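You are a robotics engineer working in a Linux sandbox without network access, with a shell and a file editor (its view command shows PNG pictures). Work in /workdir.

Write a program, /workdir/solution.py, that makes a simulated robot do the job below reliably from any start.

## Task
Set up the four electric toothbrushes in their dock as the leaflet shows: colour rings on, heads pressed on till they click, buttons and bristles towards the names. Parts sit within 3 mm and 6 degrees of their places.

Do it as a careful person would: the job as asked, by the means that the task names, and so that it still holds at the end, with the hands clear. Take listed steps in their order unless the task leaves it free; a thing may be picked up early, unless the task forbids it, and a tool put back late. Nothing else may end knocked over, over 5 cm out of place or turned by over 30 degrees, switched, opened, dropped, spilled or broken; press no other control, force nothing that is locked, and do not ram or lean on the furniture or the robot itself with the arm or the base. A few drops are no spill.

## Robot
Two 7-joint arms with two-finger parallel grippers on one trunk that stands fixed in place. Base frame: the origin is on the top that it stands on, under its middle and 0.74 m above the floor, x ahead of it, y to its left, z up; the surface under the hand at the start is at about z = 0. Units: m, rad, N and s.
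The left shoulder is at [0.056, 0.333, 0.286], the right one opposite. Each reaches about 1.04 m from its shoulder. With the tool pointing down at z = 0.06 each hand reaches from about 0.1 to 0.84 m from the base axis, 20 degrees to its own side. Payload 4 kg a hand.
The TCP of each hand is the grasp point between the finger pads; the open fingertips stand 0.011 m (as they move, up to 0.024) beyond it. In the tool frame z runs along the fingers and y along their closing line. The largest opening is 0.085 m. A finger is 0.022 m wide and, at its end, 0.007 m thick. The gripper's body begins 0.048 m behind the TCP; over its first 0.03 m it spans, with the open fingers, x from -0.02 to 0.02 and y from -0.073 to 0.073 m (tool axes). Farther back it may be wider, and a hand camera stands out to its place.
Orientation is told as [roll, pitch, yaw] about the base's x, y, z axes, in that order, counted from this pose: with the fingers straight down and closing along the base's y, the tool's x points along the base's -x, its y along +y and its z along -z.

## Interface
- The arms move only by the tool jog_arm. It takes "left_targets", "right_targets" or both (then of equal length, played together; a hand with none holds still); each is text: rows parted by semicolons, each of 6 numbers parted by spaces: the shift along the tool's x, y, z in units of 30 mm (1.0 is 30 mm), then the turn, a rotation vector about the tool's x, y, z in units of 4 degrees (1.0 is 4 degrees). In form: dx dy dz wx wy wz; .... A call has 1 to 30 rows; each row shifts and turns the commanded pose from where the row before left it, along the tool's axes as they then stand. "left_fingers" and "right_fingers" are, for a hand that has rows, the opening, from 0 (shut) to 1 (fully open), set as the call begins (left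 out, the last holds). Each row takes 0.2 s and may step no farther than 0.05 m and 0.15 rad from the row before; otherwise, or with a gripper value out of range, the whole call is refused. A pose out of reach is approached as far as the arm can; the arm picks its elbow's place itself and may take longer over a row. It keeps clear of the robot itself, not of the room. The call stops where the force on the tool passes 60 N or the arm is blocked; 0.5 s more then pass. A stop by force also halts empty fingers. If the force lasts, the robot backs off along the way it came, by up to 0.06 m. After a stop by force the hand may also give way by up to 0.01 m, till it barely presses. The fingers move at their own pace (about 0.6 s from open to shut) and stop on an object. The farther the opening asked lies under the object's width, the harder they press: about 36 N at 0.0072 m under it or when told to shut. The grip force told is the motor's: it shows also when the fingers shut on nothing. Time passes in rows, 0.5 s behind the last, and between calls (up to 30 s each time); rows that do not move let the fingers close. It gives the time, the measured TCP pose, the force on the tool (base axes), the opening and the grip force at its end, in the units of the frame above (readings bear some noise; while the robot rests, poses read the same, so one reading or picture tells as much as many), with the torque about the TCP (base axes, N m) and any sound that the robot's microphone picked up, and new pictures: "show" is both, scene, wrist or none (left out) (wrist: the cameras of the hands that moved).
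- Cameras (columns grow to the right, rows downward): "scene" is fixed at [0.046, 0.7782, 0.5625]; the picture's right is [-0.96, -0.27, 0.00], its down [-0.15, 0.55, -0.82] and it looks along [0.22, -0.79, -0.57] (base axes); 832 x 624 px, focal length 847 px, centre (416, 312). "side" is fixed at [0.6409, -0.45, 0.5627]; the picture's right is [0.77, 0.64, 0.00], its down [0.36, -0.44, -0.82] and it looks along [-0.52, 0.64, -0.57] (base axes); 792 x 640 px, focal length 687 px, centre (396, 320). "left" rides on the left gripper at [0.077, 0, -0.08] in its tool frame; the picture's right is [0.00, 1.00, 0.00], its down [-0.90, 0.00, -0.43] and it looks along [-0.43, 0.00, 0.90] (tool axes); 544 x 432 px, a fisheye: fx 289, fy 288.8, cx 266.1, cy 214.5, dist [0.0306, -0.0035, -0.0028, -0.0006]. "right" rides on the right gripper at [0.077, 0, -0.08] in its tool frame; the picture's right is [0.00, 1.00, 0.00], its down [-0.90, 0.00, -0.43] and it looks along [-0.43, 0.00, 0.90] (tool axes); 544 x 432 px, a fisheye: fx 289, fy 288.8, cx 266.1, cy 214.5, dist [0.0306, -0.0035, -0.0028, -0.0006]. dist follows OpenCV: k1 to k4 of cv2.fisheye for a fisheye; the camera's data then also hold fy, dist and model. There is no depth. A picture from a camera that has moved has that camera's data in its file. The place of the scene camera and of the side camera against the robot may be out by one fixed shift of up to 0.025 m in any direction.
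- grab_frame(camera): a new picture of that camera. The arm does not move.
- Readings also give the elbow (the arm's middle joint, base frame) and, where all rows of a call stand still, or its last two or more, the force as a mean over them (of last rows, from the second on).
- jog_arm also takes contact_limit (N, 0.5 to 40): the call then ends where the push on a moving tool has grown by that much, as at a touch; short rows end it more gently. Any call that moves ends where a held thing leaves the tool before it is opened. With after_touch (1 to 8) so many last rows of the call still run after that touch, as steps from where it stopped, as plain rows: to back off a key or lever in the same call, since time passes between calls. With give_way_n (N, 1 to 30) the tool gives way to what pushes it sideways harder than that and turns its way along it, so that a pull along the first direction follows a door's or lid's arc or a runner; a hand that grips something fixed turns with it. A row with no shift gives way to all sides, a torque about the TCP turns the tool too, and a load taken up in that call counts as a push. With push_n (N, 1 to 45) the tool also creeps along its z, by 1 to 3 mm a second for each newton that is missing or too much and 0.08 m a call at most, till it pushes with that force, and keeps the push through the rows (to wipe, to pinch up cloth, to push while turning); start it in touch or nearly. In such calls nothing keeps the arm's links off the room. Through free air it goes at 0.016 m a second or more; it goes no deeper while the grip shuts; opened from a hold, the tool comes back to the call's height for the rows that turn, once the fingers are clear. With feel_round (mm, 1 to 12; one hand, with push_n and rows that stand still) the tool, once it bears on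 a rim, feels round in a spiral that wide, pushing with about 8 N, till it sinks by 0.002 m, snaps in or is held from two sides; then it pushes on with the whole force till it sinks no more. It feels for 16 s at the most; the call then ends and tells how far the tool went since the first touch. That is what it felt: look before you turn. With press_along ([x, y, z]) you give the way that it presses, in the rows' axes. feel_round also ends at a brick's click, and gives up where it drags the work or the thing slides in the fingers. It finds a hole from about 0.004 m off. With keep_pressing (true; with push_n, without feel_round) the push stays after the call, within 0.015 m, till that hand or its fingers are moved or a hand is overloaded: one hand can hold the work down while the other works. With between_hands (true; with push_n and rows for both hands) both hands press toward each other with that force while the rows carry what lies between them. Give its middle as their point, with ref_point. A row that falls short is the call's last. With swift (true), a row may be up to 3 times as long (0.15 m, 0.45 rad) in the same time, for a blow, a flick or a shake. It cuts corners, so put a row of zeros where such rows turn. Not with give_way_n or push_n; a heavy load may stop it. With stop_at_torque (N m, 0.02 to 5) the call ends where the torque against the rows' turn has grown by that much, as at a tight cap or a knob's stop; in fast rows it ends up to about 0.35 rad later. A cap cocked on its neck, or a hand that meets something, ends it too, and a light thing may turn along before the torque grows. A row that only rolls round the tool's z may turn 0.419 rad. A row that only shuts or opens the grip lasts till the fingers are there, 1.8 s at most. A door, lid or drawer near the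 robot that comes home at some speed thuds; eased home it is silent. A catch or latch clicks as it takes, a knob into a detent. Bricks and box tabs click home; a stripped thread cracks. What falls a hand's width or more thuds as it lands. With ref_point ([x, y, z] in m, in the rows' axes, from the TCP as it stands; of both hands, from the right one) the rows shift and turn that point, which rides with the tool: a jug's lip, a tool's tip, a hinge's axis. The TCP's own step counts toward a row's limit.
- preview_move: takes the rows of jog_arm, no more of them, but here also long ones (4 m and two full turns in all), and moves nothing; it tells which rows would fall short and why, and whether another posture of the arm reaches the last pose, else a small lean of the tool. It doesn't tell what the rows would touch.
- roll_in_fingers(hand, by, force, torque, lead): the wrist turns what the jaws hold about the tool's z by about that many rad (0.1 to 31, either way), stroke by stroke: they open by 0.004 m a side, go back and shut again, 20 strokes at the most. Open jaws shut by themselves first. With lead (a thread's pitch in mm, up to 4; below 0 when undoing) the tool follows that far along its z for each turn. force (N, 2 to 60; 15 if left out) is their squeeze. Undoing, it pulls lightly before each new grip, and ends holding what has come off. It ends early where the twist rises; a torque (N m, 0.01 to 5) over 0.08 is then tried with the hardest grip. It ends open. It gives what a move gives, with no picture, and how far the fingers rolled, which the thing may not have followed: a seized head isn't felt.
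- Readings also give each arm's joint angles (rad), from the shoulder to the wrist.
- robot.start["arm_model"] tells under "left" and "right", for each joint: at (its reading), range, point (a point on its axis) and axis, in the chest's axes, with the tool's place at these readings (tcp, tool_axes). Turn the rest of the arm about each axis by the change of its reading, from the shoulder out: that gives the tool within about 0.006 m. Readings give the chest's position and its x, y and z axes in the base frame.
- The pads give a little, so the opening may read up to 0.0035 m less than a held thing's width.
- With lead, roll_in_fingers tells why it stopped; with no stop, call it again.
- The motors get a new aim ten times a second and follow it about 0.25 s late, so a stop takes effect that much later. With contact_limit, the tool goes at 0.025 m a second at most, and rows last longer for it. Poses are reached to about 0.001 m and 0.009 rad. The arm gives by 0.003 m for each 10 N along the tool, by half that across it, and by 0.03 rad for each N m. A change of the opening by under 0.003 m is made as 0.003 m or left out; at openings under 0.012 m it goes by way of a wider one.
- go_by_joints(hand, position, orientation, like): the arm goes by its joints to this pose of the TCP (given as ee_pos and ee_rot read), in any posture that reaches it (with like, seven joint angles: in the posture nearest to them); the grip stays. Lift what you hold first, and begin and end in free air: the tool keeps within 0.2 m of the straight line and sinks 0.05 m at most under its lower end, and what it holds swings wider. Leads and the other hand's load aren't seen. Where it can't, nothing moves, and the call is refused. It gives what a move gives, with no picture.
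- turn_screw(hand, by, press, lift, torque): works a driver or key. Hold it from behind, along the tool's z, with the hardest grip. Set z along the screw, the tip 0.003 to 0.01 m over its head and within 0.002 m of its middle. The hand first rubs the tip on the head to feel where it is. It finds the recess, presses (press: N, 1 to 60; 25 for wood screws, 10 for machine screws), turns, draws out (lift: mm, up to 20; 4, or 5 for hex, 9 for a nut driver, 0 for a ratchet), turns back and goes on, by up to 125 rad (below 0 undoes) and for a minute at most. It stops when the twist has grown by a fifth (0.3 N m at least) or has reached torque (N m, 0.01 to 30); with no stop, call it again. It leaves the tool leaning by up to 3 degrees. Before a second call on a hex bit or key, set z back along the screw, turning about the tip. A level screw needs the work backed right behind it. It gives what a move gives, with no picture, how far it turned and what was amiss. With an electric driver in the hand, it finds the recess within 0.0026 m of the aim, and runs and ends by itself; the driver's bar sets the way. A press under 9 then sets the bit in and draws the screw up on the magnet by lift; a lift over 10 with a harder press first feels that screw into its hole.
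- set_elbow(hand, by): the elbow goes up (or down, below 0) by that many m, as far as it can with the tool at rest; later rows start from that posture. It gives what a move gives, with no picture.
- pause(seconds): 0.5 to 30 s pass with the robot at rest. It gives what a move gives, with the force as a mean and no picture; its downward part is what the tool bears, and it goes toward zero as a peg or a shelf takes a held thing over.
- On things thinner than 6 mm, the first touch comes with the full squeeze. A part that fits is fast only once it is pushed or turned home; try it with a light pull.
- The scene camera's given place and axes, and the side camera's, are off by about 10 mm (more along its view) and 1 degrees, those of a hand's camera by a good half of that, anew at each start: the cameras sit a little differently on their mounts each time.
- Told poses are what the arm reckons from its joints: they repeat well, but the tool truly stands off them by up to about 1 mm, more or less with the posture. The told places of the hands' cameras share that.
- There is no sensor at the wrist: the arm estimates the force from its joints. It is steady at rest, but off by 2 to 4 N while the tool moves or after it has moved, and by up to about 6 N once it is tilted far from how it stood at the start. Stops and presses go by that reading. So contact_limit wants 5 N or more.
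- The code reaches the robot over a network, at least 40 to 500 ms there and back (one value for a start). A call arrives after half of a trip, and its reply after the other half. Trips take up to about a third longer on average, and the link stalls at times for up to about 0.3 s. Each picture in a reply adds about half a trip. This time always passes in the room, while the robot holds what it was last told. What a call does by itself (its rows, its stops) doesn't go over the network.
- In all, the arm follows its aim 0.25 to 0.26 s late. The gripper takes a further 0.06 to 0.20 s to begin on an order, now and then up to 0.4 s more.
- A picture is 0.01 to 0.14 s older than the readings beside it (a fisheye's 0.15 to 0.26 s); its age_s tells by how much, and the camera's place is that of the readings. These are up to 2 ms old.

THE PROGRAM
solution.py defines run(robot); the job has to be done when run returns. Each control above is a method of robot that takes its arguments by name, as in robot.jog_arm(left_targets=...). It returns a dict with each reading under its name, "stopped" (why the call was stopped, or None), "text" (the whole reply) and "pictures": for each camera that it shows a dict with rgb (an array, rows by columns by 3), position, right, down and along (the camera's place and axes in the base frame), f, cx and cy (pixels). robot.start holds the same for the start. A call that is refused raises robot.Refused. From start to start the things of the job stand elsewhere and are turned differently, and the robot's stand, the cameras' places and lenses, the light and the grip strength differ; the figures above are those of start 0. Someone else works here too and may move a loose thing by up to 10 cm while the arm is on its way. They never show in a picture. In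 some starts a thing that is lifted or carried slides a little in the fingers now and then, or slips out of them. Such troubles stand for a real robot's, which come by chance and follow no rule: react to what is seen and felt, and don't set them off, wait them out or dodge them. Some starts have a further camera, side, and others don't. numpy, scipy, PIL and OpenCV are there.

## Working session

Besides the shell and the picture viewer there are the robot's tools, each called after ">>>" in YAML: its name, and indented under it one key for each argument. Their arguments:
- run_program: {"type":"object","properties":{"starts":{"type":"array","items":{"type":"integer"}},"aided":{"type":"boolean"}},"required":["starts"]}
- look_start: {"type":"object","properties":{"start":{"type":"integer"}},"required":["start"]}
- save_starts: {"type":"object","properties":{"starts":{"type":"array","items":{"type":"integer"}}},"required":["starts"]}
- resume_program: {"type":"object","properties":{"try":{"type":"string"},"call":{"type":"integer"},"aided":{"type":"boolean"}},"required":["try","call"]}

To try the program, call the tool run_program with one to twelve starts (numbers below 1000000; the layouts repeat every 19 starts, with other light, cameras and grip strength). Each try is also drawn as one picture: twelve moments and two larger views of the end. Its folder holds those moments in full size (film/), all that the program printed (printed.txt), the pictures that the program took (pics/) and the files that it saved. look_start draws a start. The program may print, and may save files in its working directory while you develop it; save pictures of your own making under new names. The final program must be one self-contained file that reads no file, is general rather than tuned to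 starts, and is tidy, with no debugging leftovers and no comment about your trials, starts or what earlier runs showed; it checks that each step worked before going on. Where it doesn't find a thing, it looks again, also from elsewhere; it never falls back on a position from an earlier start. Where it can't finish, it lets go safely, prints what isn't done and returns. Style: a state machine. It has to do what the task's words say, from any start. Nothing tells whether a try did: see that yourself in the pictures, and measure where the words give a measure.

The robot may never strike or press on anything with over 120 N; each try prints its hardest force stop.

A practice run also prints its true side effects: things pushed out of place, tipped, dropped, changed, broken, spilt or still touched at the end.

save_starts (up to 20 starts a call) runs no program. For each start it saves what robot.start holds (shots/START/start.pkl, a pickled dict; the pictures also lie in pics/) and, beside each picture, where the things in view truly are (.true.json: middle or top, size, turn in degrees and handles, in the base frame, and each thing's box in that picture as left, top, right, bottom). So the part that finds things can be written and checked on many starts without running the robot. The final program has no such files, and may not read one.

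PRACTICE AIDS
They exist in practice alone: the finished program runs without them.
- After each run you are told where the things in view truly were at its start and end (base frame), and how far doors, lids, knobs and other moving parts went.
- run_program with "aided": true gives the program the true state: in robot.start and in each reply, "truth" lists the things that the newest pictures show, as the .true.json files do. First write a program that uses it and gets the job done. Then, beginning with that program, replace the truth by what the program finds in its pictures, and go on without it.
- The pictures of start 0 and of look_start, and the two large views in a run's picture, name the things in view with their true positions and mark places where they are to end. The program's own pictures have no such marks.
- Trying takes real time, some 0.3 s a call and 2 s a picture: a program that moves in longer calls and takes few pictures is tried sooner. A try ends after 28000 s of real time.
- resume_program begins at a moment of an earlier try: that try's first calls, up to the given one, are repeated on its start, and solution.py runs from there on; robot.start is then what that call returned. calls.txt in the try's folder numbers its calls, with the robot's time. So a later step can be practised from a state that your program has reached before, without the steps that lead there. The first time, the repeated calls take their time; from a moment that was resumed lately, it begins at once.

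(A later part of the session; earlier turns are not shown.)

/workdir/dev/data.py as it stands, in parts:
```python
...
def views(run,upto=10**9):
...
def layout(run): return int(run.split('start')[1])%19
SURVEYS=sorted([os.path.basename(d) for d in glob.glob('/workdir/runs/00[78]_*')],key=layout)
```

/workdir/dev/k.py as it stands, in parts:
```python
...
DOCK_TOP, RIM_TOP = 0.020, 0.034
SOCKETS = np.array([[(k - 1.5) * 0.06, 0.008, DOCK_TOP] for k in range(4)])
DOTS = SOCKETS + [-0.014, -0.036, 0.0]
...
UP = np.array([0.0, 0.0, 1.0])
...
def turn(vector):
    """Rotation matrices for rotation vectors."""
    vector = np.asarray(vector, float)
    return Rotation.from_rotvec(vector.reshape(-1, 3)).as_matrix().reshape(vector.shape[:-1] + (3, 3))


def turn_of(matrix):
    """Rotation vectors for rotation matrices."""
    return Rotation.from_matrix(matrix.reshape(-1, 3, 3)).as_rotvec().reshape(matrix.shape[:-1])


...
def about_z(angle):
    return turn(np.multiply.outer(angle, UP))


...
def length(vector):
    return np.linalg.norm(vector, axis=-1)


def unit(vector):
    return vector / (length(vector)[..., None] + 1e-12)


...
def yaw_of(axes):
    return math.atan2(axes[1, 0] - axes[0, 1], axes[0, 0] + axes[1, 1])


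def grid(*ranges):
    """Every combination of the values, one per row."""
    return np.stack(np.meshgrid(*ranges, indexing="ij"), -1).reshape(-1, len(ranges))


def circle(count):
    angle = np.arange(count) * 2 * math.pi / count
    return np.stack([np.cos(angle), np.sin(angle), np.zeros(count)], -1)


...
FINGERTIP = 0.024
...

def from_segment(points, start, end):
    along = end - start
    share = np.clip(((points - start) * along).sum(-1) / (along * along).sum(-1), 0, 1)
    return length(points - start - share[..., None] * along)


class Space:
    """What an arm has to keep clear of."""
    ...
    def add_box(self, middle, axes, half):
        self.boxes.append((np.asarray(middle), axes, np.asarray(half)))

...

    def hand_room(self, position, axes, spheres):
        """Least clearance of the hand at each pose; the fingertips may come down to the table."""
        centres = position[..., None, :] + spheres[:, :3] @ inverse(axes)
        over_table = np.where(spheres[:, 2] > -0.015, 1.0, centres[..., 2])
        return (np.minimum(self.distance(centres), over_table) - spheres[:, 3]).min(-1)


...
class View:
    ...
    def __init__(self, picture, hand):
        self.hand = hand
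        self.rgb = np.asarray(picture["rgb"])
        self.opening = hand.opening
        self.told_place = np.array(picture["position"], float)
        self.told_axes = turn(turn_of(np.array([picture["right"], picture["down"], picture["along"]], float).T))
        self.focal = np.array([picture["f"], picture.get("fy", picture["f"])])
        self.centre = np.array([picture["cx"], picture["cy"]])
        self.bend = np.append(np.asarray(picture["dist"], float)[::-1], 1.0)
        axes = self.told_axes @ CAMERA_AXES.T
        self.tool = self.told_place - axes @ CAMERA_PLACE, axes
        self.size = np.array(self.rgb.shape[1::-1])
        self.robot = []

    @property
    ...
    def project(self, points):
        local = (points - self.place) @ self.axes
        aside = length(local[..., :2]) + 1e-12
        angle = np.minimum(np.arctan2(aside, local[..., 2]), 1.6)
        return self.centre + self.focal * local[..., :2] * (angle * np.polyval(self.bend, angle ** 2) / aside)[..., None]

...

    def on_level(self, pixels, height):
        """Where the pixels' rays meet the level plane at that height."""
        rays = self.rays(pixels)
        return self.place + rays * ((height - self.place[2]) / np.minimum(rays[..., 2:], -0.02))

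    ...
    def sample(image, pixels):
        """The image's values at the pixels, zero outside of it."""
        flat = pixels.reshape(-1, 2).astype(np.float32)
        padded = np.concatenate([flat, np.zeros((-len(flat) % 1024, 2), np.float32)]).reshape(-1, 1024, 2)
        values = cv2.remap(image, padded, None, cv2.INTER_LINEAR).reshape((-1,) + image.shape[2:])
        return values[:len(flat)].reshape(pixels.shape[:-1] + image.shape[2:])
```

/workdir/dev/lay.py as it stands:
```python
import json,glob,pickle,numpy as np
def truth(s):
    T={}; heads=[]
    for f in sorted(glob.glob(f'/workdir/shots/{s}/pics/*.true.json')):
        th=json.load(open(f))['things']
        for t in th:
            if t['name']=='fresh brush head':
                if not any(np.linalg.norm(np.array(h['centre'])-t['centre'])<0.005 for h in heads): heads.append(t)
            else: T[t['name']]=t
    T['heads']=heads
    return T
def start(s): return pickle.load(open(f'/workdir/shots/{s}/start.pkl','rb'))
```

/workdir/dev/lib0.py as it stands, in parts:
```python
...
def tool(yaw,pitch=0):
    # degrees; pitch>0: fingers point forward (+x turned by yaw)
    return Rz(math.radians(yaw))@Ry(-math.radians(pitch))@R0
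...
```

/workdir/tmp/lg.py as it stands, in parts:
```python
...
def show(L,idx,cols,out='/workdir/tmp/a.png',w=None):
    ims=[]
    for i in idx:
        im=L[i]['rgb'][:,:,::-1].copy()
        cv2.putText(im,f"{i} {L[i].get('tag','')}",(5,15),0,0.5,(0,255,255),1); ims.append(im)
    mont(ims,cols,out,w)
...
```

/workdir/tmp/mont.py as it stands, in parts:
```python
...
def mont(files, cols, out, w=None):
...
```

View /workdir/tmp/a.png

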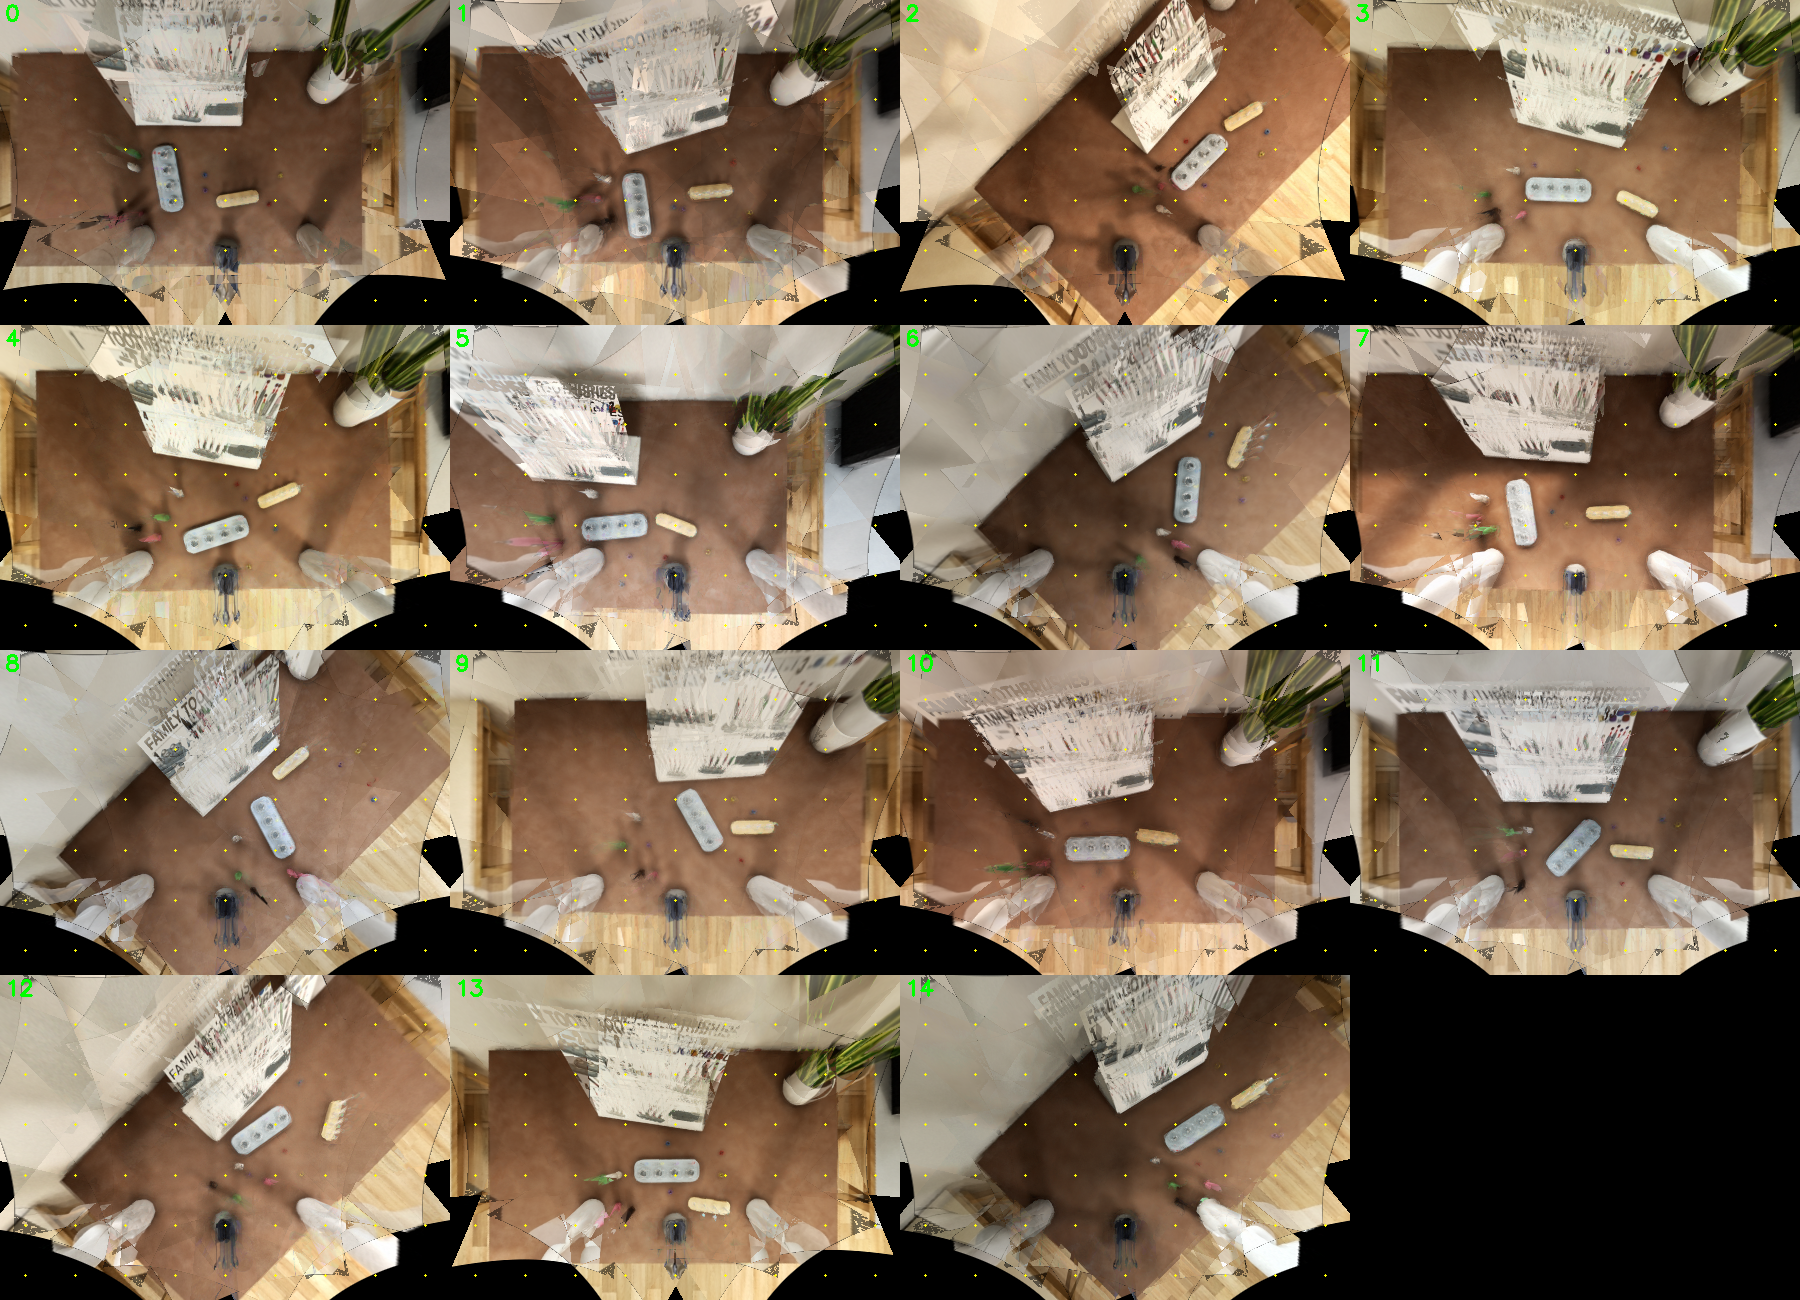

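```bash
cd /workdir; python - <<'EOF'
p='src/b_kin.py'; s=open(p).read()
s=s.replace('''    def hand_room(self''','''    def hides(self, eye, points):
        """Which of the points cannot be seen from the eye."""
        rays = points - eye
        hidden = np.zeros(len(points), bool)
        for *ends, radius in self.capsules:
            start, end = np.reshape(ends, (2, 3))
            nearest = (start + end) / 2
            for _ in range(3):
                share = np.clip(((nearest - eye) * rays).sum(-1) / (rays * rays).sum(-1), 0, 1)
                passing = eye + share[:, None] * rays
                nearest = nearest_on(passing, start, end)
            hidden |= length(passing - nearest) < radius
        for middle, axes, half in self.boxes:
            shares = (np.array([-half, half])[:, None] - (eye - middle) @ axes) / (rays @ axes + 1e-12)
            enters, leaves = shares.min(0).max(1), shares.max(0).min(1)
            hidden |= (enters < np.minimum(leaves, 1)) & (leaves > 0)
        return hidden

    def hand_room(self''')
s=s.replace('''def from_segment(points, start, end):
    along = end - start
    share = np.clip(((points - start) * along).sum(-1) / (along * along).sum(-1), 0, 1)
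    return length(points - start - share[..., None] * along)
''','''def hand_boxes(opening):
    """What the hand's camera sees of the gripper, as boxes (middle, half size) in the tool's frame."""
    half = opening / 2
    tip = FINGERTIP - 0.057 + math.sqrt(0.057 ** 2 - (half - 0.005) ** 2)
    finger = [((0, half + 0.004, tip - 0.019), (0.0118, 0.0045, 0.0198)),
              ((0, half + 0.012, tip - 0.032), (0.0118, 0.005, 0.016)),
              ((0, half + 0.023, tip - 0.062), (0.021, 0.018, 0.027)),
              ((0, 0.035, -0.085), (0.021, 0.036, 0.04))]
    return [(np.array(middle) * (1, side, 1), size) for middle, size in finger for side in (1, -1)]


def nearest_on(points, start, end):
    along = end - start
    share = np.clip(((points - start) * along).sum(-1) / (along * along).sum(-1), 0, 1)
    return start + share[..., None] * along


def from_segment(points, start, end):
    return length(points - nearest_on(points, start, end))
''')
open(p,'w').write(s)
EOF
cat > src/e_fit.py <<'EOF'


# ---------------------------------------------------------------- fitting shapes to edges
#
# An outline is a table with one row per edge point, in the thing's own frame: the point, the direction
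# across the edge as seen from the eye, and the shade (1: darker outside, -1: brighter outside, 0: either).

def crease(eye, points, along, outward, shade):
    """The outline of an edge that is fixed on the thing."""
    across = unit(np.cross(along, points - eye))
    across *= np.sign((across * outward).sum(-1))[:, None]
    return np.column_stack([points, across, np.full(len(points), shade)])


def rim(eye, middle, radius, shade=0, count=32, axes=np.eye(3)):
    spokes = circle(count) @ axes.T
    return crease(eye, middle + radius * spokes, np.cross(axes[:, 2], spokes), spokes, shade)


def line(eye, start, end, outward, shade=0, count=20):
    return crease(eye, np.linspace(start, end, count), np.subtract(end, start), outward, shade)


def flanks(eye, profile, heights, shade=0):
    """The silhouette of a turned body whose profile is given as rows of height and radius."""
    levels, radii = np.transpose(profile)
    radius = np.interp(heights, levels, radii)
    slope = (np.interp(heights + 0.001, levels, radii) - np.interp(heights - 0.001, levels, radii)) / 0.002
    cosine = (radius + slope * (eye[2] - heights)) / max(length(eye[:2]), 1e-6)
    seen = np.abs(cosine) < 0.97
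    angle = math.atan2(eye[1], eye[0]) + np.outer([1, -1], np.arccos(cosine[seen])).ravel()
    radius, slope, heights = (np.tile(values[seen], 2) for values in (radius, slope, heights))
    across = unit(np.column_stack([np.cos(angle), np.sin(angle), -slope]))
    return np.column_stack([radius * np.cos(angle), radius * np.sin(angle), heights, across, np.full(len(angle), shade)])


class Edges:
    """The edges that one picture shows near a thing's outline."""

    def __init__(self, view, outline, pose, reach, cover):
        position, axes = pose
        table = outline((view.place - position) @ axes)
        points, across = position + table[:, :3] @ axes.T, table[:, 3:6] @ axes.T
        pixels = view.project(points)
        seen = view.shows(pixels, 4) & ~view.gripper.hides(view.place, points + 0.001 * across)
        if cover:
            seen &= ~cover.hides(view.place, points)
        points, across, pixels, shade = points[seen], across[seen], pixels[seen], table[seen, 6]
        normal = (view.project(points + 1e-4 * across) - pixels) / 1e-4
        self.view, self.points, self.pixels, self.normal = view, points, pixels, unit(normal)
        self.gain = across * length(normal)[:, None]
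        self.offset, self.found = self._search(shade, reach)

    def _search(self, shade, reach):
        steps = np.arange(-reach - 1, reach + 1.01, 0.25)
        colours = self.view.sample(self.view.smooth, self.pixels[:, None] + self.normal[:, None] * steps[:, None])
        fall = (colours[:, :-4] - colours[:, 4:]) / np.sqrt(colours[:, 2:-2].mean(-1, keepdims=True) + 30)
        strength = np.where(shade[:, None] == 0, length(fall), shade[:, None] * fall.sum(-1) / math.sqrt(3))
        left, middle, right, steps = strength[:, :-2], strength[:, 1:-1], strength[:, 2:], steps[3:-3]
        peaks = np.where((middle >= left) & (middle > right), middle, 0)
        best = (np.sqrt(np.abs(peaks)) * np.sign(peaks) * np.exp(-0.5 * (steps / reach) ** 2)).argmax(1)
        left, middle, right, peak = (values[np.arange(len(best)), best] for values in (left, middle, right, peaks))
        return steps[best] + 0.125 * (left - right) / np.minimum(left - 2 * middle + right, -1e-6), peak > 0.45

    def pose_columns(self, pivot, frame):
        """How the outline moves in the picture as the thing shifts and turns along the frame's axes."""
        return np.column_stack([self.gain @ frame, np.cross(self.points - pivot, self.gain) @ frame])


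def solve(columns, offsets, spread, gone, scale):
    """The robust least squares step, under a prior of that spread from which the estimate has gone so far."""
    step = np.zeros(len(spread))
    for width in (4 * scale, 2 * scale, scale, scale, scale):
        weight = 1 / (1 + ((offsets - columns @ step) / width) ** 2) ** 2
        information = columns.T @ (columns * weight[:, None]) + np.diag(spread ** -2.0)
        step = np.linalg.solve(information, columns.T @ (weight * offsets) - gone / spread ** 2)
    return step, information


class Fit:
    """A thing's pose, refined on the edges in some pictures.

    spread tells how far the first guess may be off: shifts and turns along the frame's axes, about the pivot.
    """

    def __init__(self, outline, pose, views, spread, reach=4.0, cover=None, frame=np.eye(3), pivot=None):
        position, axes = pose
        pivot = position if pivot is None else pivot
        gone = np.zeros(6)
        self.pose = pose
        for reach in np.geomspace(reach, 1.5, 5):
            edges = [Edges(view, outline, self.pose, reach, cover) for view in views]
            found = np.concatenate([e.found for e in edges])
            columns = np.concatenate([e.pose_columns(pivot + frame @ gone[:3], frame) for e in edges])
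            offsets = np.concatenate([e.offset for e in edges])
            step, information = solve(columns[found], offsets[found], np.array(spread), gone, 0.4 * reach)
            gone += step
            spin = turn(frame @ gone[3:])
            self.pose = pivot + frame @ gone[:3] + spin @ (position - pivot), spin @ axes
        self.agrees = found & (np.abs(offsets - columns @ step) < 0.8)
        self.count = int(self.agrees.sum())
        self.support = self.count / max(len(found), 1)
        self.doubt = np.sqrt(np.diag(np.linalg.inv(information)))
        self.edges = edges


def calibrate(views, outline, pose, cover, reach):
    """Finds how the cameras sit on the hands, and the pose of a thing on the table that their pictures show."""
    hands = list({view.hand.side: view.hand for view in views}.values())
    spread = np.concatenate([[0.02, 0.02, 0.0003, 0.001, 0.001, 0.1]] + [[0.006] * 3 + [0.012] * 3] * len(hands))
    for reach in np.geomspace(reach, 1.5, 7):
        columns, offsets = [], []
        for view in views:
            edges = Edges(view, outline, pose, reach, cover)
            mount = -edges.pose_columns(view.place, view.told_axes)
            block = [edges.pose_columns(pose[0], np.eye(3))] + [mount * (hand is view.hand) for hand in hands]
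            columns.append(np.hstack(block)[edges.found])
            offsets.append(edges.offset[edges.found])
        gone = np.concatenate([[0, 0, pose[0][2], *turn_of(pose[1] @ about_z(-yaw_of(pose[1])))[:2], 0]]
                              + [hand.mount for hand in hands])
        step, _ = solve(np.concatenate(columns) / 3, np.concatenate(offsets) / 3, spread, gone, 0.4 * reach / 3)
        pose = pose[0] + step[:3], turn(step[3:6]) @ pose[1]
        for hand, change in zip(hands, step[6:].reshape(-1, 6)):
            hand.mount = hand.mount + change
    return pose


def dock_outline(eye):
    parts = [rim(eye, dot, 0.0047, count=12) for dot in DOTS]
    for top in SOCKETS + UP * (RIM_TOP - DOCK_TOP):
        parts += [rim(eye, top, 0.0186, 1), rim(eye, top, 0.0142, -1)]
    return np.concatenate(parts)
EOF
python - <<'EOF'
p='/workdir/src/d_view.py'; s=open(p).read()
s=s.replace("""        self.robot = []
""","""        self.smooth = cv2.GaussianBlur(self.rgb.astype(np.float32), (0, 0), 0.7)
        self.gripper = Space()
        for middle, half in hand_boxes(hand.opening):
            self.gripper.add_box(self.tool[0] + axes @ middle, axes, half)
""")
s=s.replace('''    def on_level(''','''    def shows(self, pixels, margin):
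        within = (pixels > margin).all(-1) & (pixels < self.size - 1 - margin).all(-1)
        return within & (length((pixels - self.centre) / self.focal) < 1.08)

    def on_level(''')
open(p,'w').write(s)
EOF
cat src/*.py > dev/k.py
cat >> dev/data.py <<'EOF'
def pose_of(t,foot=0.0): return np.array([*t['centre'][:2],foot]),k.about_z(np.radians(t['yaw']))
def overlay(view,edges_list=(),box=None,z=3,pts=()):
    if box is None:
        px=np.concatenate([e.pixels for e in edges_list]+[np.zeros((0,2))]+list(pts)); 
        if not len(px): px=view.centre[None]
        lo=np.maximum(px.min(0)-12,0).astype(int); hi=np.minimum(px.max(0)+12,view.size).astype(int); box=(*lo,*hi)
    x0,y0,x1,y1=box; im=cv2.resize(view.rgb[y0:y1,x0:x1,::-1],None,fx=z,fy=z,interpolation=cv2.INTER_CUBIC)
    def dot(p,c): cv2.circle(im,tuple((((p-[x0,y0])+0.5)*z*16-8).astype(int).tolist()),16,c,-1,cv2.LINE_AA,4)
    for e in edges_list:
        for p,o,f in zip(e.pixels,e.offset,e.found): dot(p,(0,255,0) if f and abs(o)<0.8 else (0,0,255))
    for P in pts:
        for p in P: dot(p,(255,255,0))
    return im
EOF
cat > tmp/t4.py <<'EOF'
import sys,time; sys.path[:0]=['/workdir/dev','/workdir/tmp']
from data import *; from k import *; from mont import mont
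np.set_printoptions(precision=1,suppress=True,linewidth=200)
ims=[];M={}
for run in SURVEYS:
    H,V=views(run); T=shot_truth(layout(run)); p0=pose_of(T['toothbrush dock']); t=time.time()
    p=calibrate(V,dock_outline,p0,None,7)
    f=Fit(dock_outline,p,V,[1e-3]*2+[1e-5]*3+[0.01],reach=2)
    print(layout(run),(p[0]-p0[0])*1000,np.degrees(turn_of(p[1]@p0[1].T)),H['left'].mount*1000,H['right'].mount*1000,f'{f.support:.2f} {time.time()-t:.1f}')
    M[run]={s:h.mount for s,h in H.items()}
    e=max(f.edges,key=lambda e:len(e.pixels)); ims.append(overlay(e.view,[e],z=2))
pickle.dump(M,open('/workdir/tmp/mounts.pkl','wb'))
v=V[0]; px=grid(np.arange(0,544,4.),np.arange(0,432,4.)); hid=v.gripper.hides(v.place,v.place+v.rays(px)); ims.append(overlay(v,pts=[px[hid]],box=(0,200,544,432),z=1))
mont(ims,4,'/workdir/tmp/a.png')
EOF
python tmp/t4.py
```

```text
Traceback (most recent call last):
  File "/workdir/tmp/t4.py", line 7, in <module>
    p=calibrate(V,dock_outline,p0,None,7)
  File "/workdir/dev/k.py", line 664, in calibrate
    edges = Edges(view, outline, pose, reach, cover)
  File "/workdir/dev/k.py", line 602, in __init__
    self.offset, self.found = self._search(shade, reach)
                              ~~~~~~~~~~~~^^^^^^^^^^^^^^
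  File "/workdir/dev/k.py", line 606, in _search
    colours = self.view.sample(self.view.smooth, self.pixels[:, None] + self.normal[:, None] * steps[:, None])
  File "/workdir/dev/k.py", line 549, in sample
    values = cv2.remap(image, padded, None, cv2.INTER_LINEAR).reshape((-1,) + image.shape[2:])
             ~~~~~~~~~^^^^^^^^^^^^^^^^^^^^^^^^^^^^^^^^^^^^^^^
cv2.error: OpenCV(4.12.0) /io/opencv/modules/imgproc/src/imgwarp.cpp:1703: error: (-215:Assertion failed) !_map1.empty() in function 'remap'
```

View /workdir/tmp/a.png

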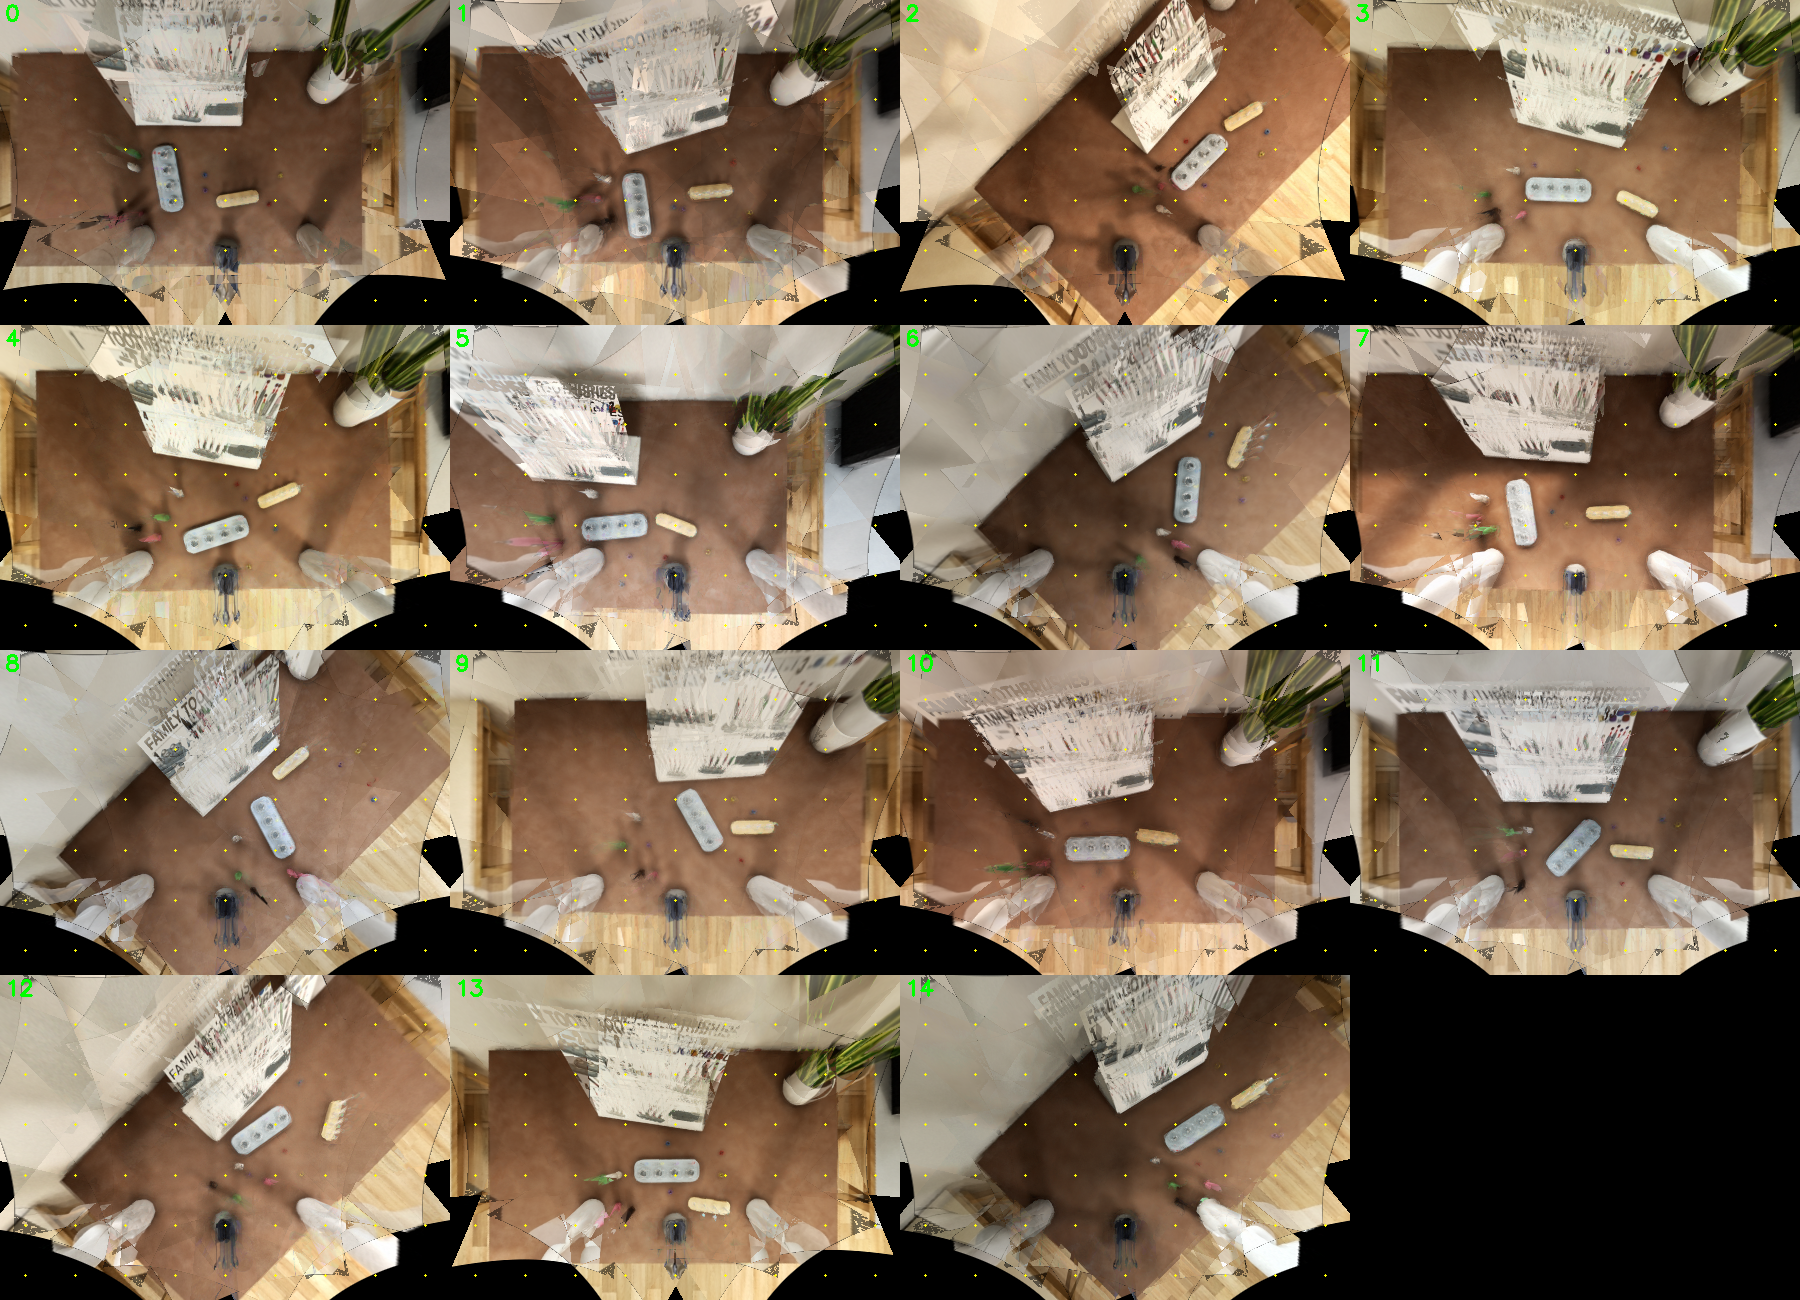

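```bash
cd /workdir; sed -i 's/np.zeros((-len(flat) % 1024, 2), np.float32)/np.zeros((1024 - len(flat) % 1024, 2), np.float32)/' src/d_view.py; cat src/*.py > dev/k.py; python tmp/t4.py
```

```text
0 [-1.  -0.6  0. ] [-0.   0.   0.5] [-0.3  0.9  7.6  0.6 -1.1 12.7] [ 2.5  1.5 -2.6 -3.8  2.5 -2.1] 0.73 0.3
1 [-0.4  1.  -0. ] [-0.  -0.  -0.7] [ 1.4  4.2 -5.8 -8.2  5.1 -2.9] [ 3.   3.   2.7 -8.   5.8 -6.4] 0.73 0.3
2 [ 2.2 -0.6  0. ] [0. 0. 0.] [ 1.8  0.1  2.2 -1.9 -2.2 -7.8] [-3.7 -0.4  3.4 -2.6  0.5  8.5] 0.70 0.3
3 [-0.4 -0.6  0. ] [ 0.   0.  -0.2] [ 2.3  2.4  1.8 -1.7  8.8 -9.9] [-3.1 -1.2 -0.9 -2.  -4.  -5.4] 0.75 0.3
4 [0.2 0.4 0. ] [ 0.   0.  -0.2] [-2.   2.5  7.  -7.5 -0.1  4.3] [-0.5  0.9  7.6 -0.6  3.3  6.1] 0.79 0.3
5 [-2.3 -0.3 -0. ] [-0.  -0.   0.1] [-4.4  3.   1.9 -8.  -2.8  0.7] [  1.8   1.9  -6.3   0.3   2.6 -14.6] 0.51 0.3
6 [ 0.5 -0.  -0. ] [-0.  -0.   0.3] [-0.6  3.5 -6.9 -4.  12.1 -2.9] [ 1.9  0.5  8.1  1.5  5.8 -4.8] 0.69 0.3
7 [-0.7 -0.9  0. ] [ 0.  -0.  -0.6] [ 0.1 -2.3 -1.3  2.8  1.9  3.4] [  0.1   2.4   9.2  -4.5   1.1 -10.2] 0.70 0.3
8 [-0.2 -0.3  0. ] [-0.  -0.  -0.2] [-4.   1.3  4.1 -7.2 -7.1 -1.4] [-0.8  1.  -4.8  0.4  0.1  1.6] 0.80 0.3
9 [-0.1 -0.5  0. ] [-0.   0.   0.1] [-1.7  0.1  3.1  1.8 -4.4 -3.5] [-3.3  1.   3.7 -2.3 -3.1 -8.4] 0.71 0.3
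10 [ 1.1  1.2 -0. ] [-0.   0.   0.1] [ 4.7 -0.  -3.8  4.2  2.5  8.1] [ 2.8  0.9 -7.6  1.6 -2.9 11.2] 0.57 0.3
11 [-1.3 -0.6  0. ] [-0.   0.  -0.3] [ 0.7 -1.4  4.6  6.1 -3.2  4.9] [-0.5 -4.8  2.8  9.7 -1.6  3.2] 0.75 0.3
12 [ 0.8 -0.4 -0.1] [-0.  -0.   0.1] [  0.4   5.  -13.6  -7.6  -7.8   5.1] [ 5.3 -0.8  0.1  6.4  4.8  8.2] 0.72 0.3
13 [-0.8  0.2  0. ] [-0.  -0.   0.1] [ 2.5  2.4 -2.2 -1.8  0.6 -2.6] [-2.7  0.7 -1.4  1.8 -0.9 -0. ] 0.82 0.3
14 [ 0.1 -1.2 -0.1] [-0.  -0.  -0.4] [ -4.6  -1.4 -10.   -1.8  -6.4  -1. ] [ 4.   2.4 -8.1 -5.2  8.6 12.4] 0.73 0.3
```

View /workdir/tmp/a.png

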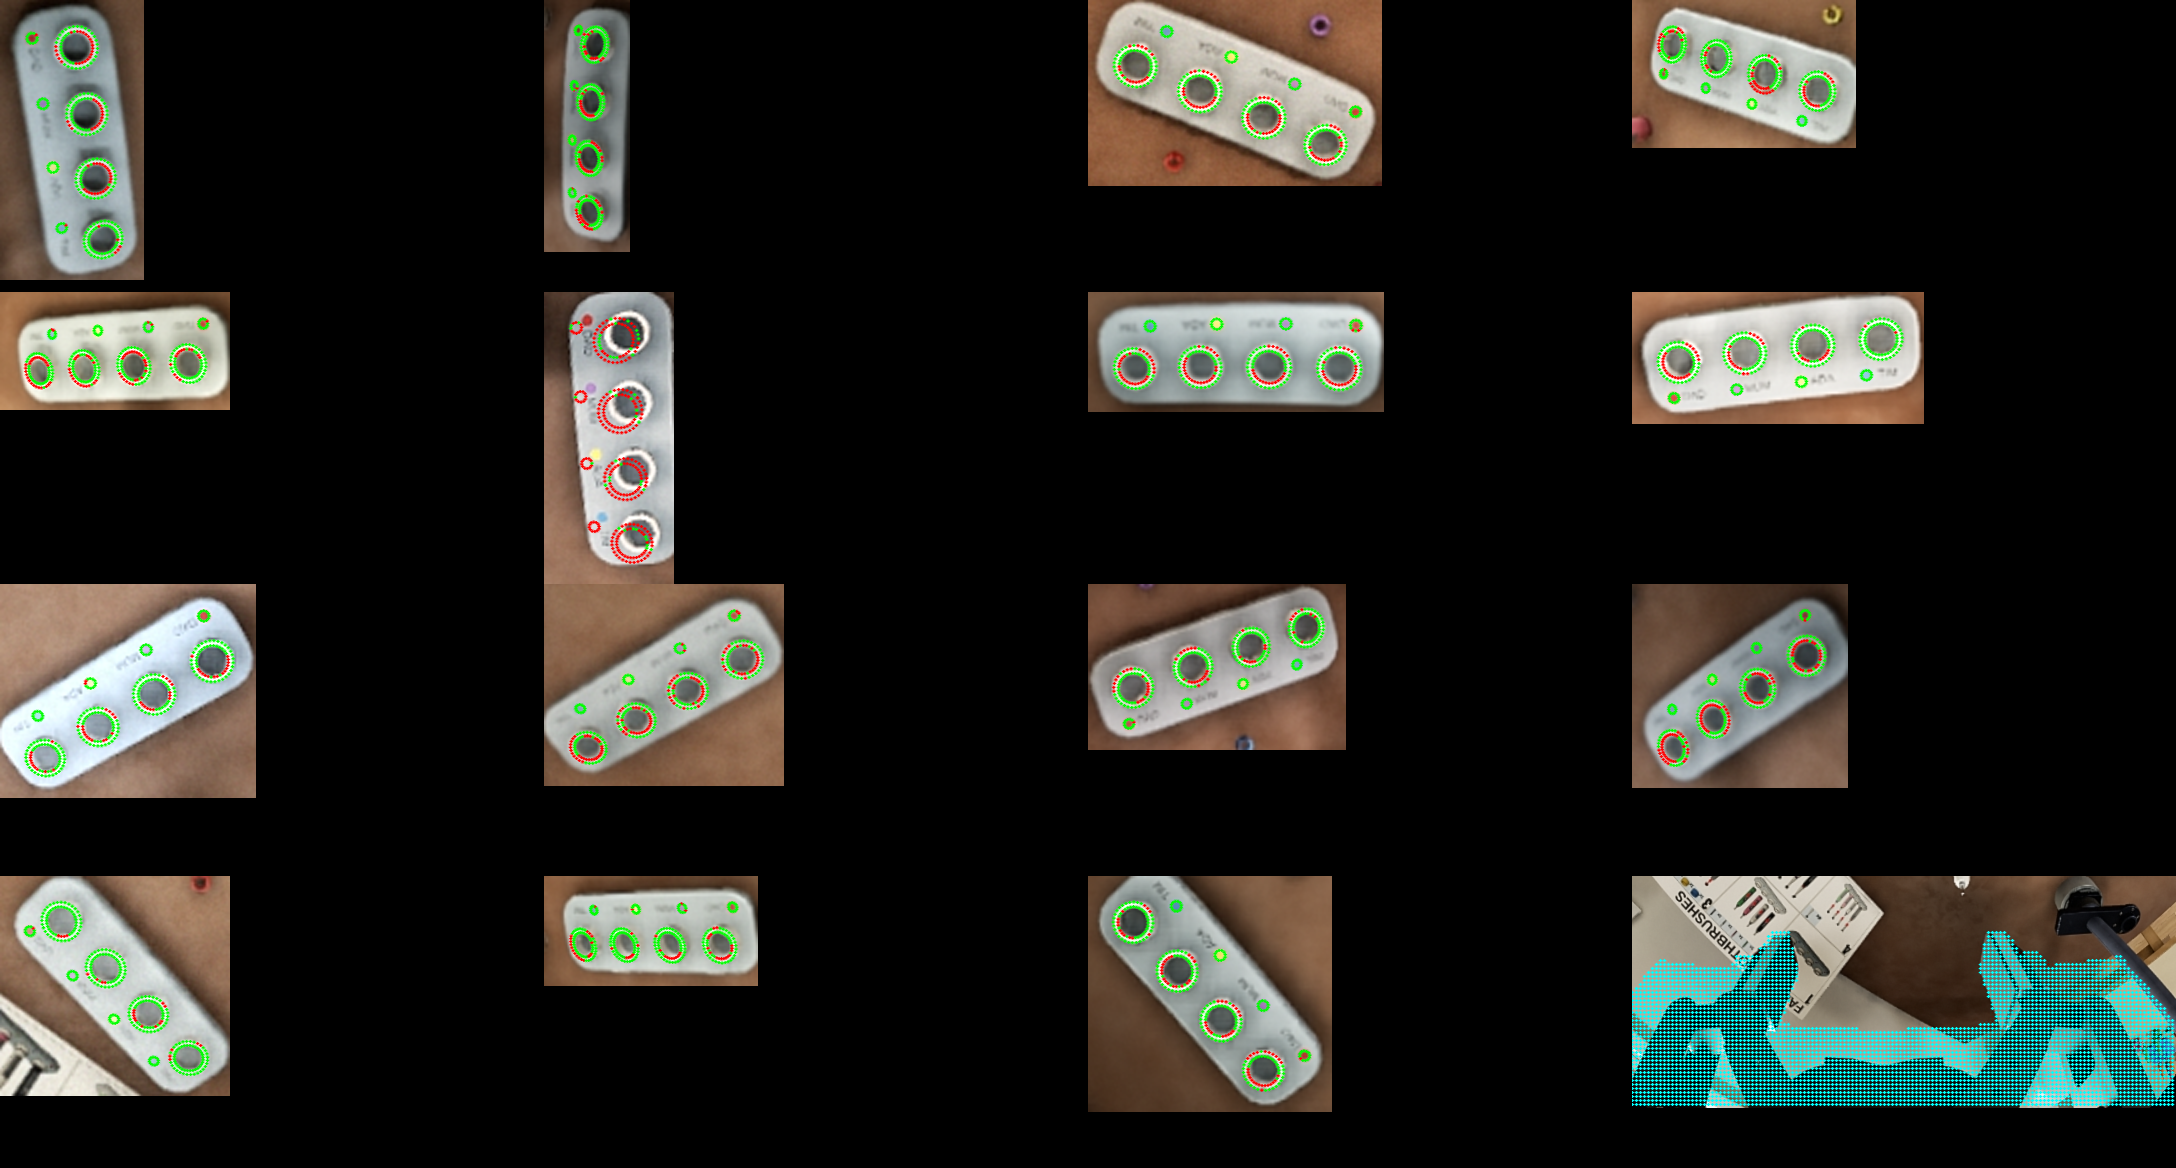

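```bash
cd /workdir; cat > tmp/t5.py <<'EOF'
import sys,time; sys.path[:0]=['/workdir/dev','/workdir/tmp']
from data import *; from k import *; from mont import mont
np.set_printoptions(precision=1,suppress=True,linewidth=200)
for run in [SURVEYS[5],SURVEYS[10],SURVEYS[12]]:
    H,V=views(run); T=shot_truth(layout(run)); p0=pose_of(T['toothbrush dock'])
    p=calibrate(V,dock_outline,p0,None,7)
    print(layout(run))
    for v in V:
        f=Fit(dock_outline,p,[v],[0.01]*2+[1e-5]*3+[0.05],reach=8)
        if f.count>30: print('  ',v.hand.side,v.n,(f.pose[0]-p[0])*1000,f'{f.support:.2f}',f.count,v.reply['pictures'][v.hand.side].get('age_s'), v.reply['t'])
    p=calibrate(V,dock_outline,p,None,9); print(H['left'].mount*1000,H['right'].mount*1000,Fit(dock_outline,p,V,[1e-3]*2+[1e-5]*3+[0.01],reach=2).support)
EOF
python tmp/t5.py; cat runs/008_start24/calls.txt | tr '\n' ';'
```

```text
5
   left 4 [ 7.8  8.  -0. ] 0.75 228 0.199 7.3
   left 5 [ 9.4 -1.8 -0. ] 0.89 270 0.194 11.7
   left 7 [-0.2 -0.2 -0. ] 0.82 249 0.204 20.0
   left 9 [-0.1  0.1 -0. ] 0.88 266 0.201 23.8
   left 10 [ 7.1 -7.  -0. ] 0.78 237 0.223 28.1
   left 11 [10.7  0.6 -0. ] 0.69 175 0.199 32.5
   right 14 [-0.3 -0.7  0. ] 0.65 197 0.244 40.4
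   right 16 [1.5 0.7 0. ] 0.49 83 0.24 48.7
   right 18 [1.3 0.7 0. ] 0.60 183 0.234 52.4
   right 19 [0.4 0.3 0. ] 0.74 224 0.256 56.8
   right 20 [0.4 0.3 0. ] 0.74 224 0.242 61.1
[ -2.4   9.7  -2.8  -8.5  -9.  -10.3] [ 2.9  2.  -4.7  1.1 -1.5 -7.2] 0.7853286757700857
10
   left 4 [ 0.3  0.1 -0. ] 0.93 181 0.188 8.2
   left 5 [0.1 0.  0. ] 0.87 265 0.173 12.4
   left 7 [0.1 0.2 0. ] 0.89 272 0.163 20.5
   left 9 [-0.1  0.  -0. ] 0.91 278 0.166 24.1
   left 10 [-0.1  0.1  0. ] 0.87 264 0.185 28.3
   left 11 [-0.2  0.1  0. ] 0.87 265 0.17 32.6
   right 14 [-2.2 -6.6 -0. ] 0.27 81 0.26 41.9
   right 16 [15.  -8.9  0. ] 0.47 123 0.249 50.0
   right 18 [14.  -2.3 -0. ] 0.51 155 0.229 53.6
   right 19 [-4.   0.6  0. ] 0.26 79 0.238 57.8
   right 20 [ 2.2 -6.1 -0. ] 0.34 104 0.256 62.1
[ 4.6 -0.2 -3.4  4.1  2.8  7.5] [  5.8   2.3 -15.7  -1.3   3.7  10. ] 0.5760869565217391
12
   right 4 [-0.  -0.1  0. ] 0.93 282 0.208 8.9
   right 5 [ 0.1 -0.5  0. ] 0.87 265 0.186 13.3
   right 7 [-0.3 -0.4 -0. ] 0.94 286 0.195 21.7
   right 9 [-0.1 -0.2  0. ] 0.92 279 0.194 25.5
   right 10 [ 0.3 -0.2  0. ] 0.88 266 0.186 29.9
   right 11 [ 0.4 -0.  -0. ] 0.85 161 0.194 34.3
   left 13 [-2.   0.9 -0. ] 0.96 46 0.238 37.8
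   left 14 [-1.  -0.2 -0. ] 0.66 200 0.216 42.2
   left 16 [-1.7  2.1 -0. ] 0.45 138 0.218 50.6
   left 18 [0.2 1.9 0. ] 0.60 181 0.221 54.5
   left 19 [0.9 1.3 0. ] 0.70 159 0.21 58.9
   left 20 [0.3 1.3 0. ] 0.59 180 0.234 63.2
[  0.5   5.1 -13.7  -7.5  -7.8   4.8] [ 5.3 -0.7  0.1  6.6  4.9  8.2] 0.7211118051217988
1 0.9 s jog_arm;2 3.2 s go_by_joints;3 5.9 s go_by_joints;4 7.3 s jog_arm;5 11.7 s jog_arm;6 18.9 s go_by_joints;7 20.0 s jog_arm;8 22.6 s go_by_joints;9 23.8 s jog_arm;10 28.1 s jog_arm;11 32.5 s jog_arm;12 34.5 s go_by_joints;13 36.0 s jog_arm;14 40.4 s jog_arm;15 47.6 s go_by_joints;16 48.7 s jog_arm;17 51.4 s go_by_joints;18 52.4 s jog_arm;19 56.8 s jog_arm;20 61.1 s jog_arm;
```

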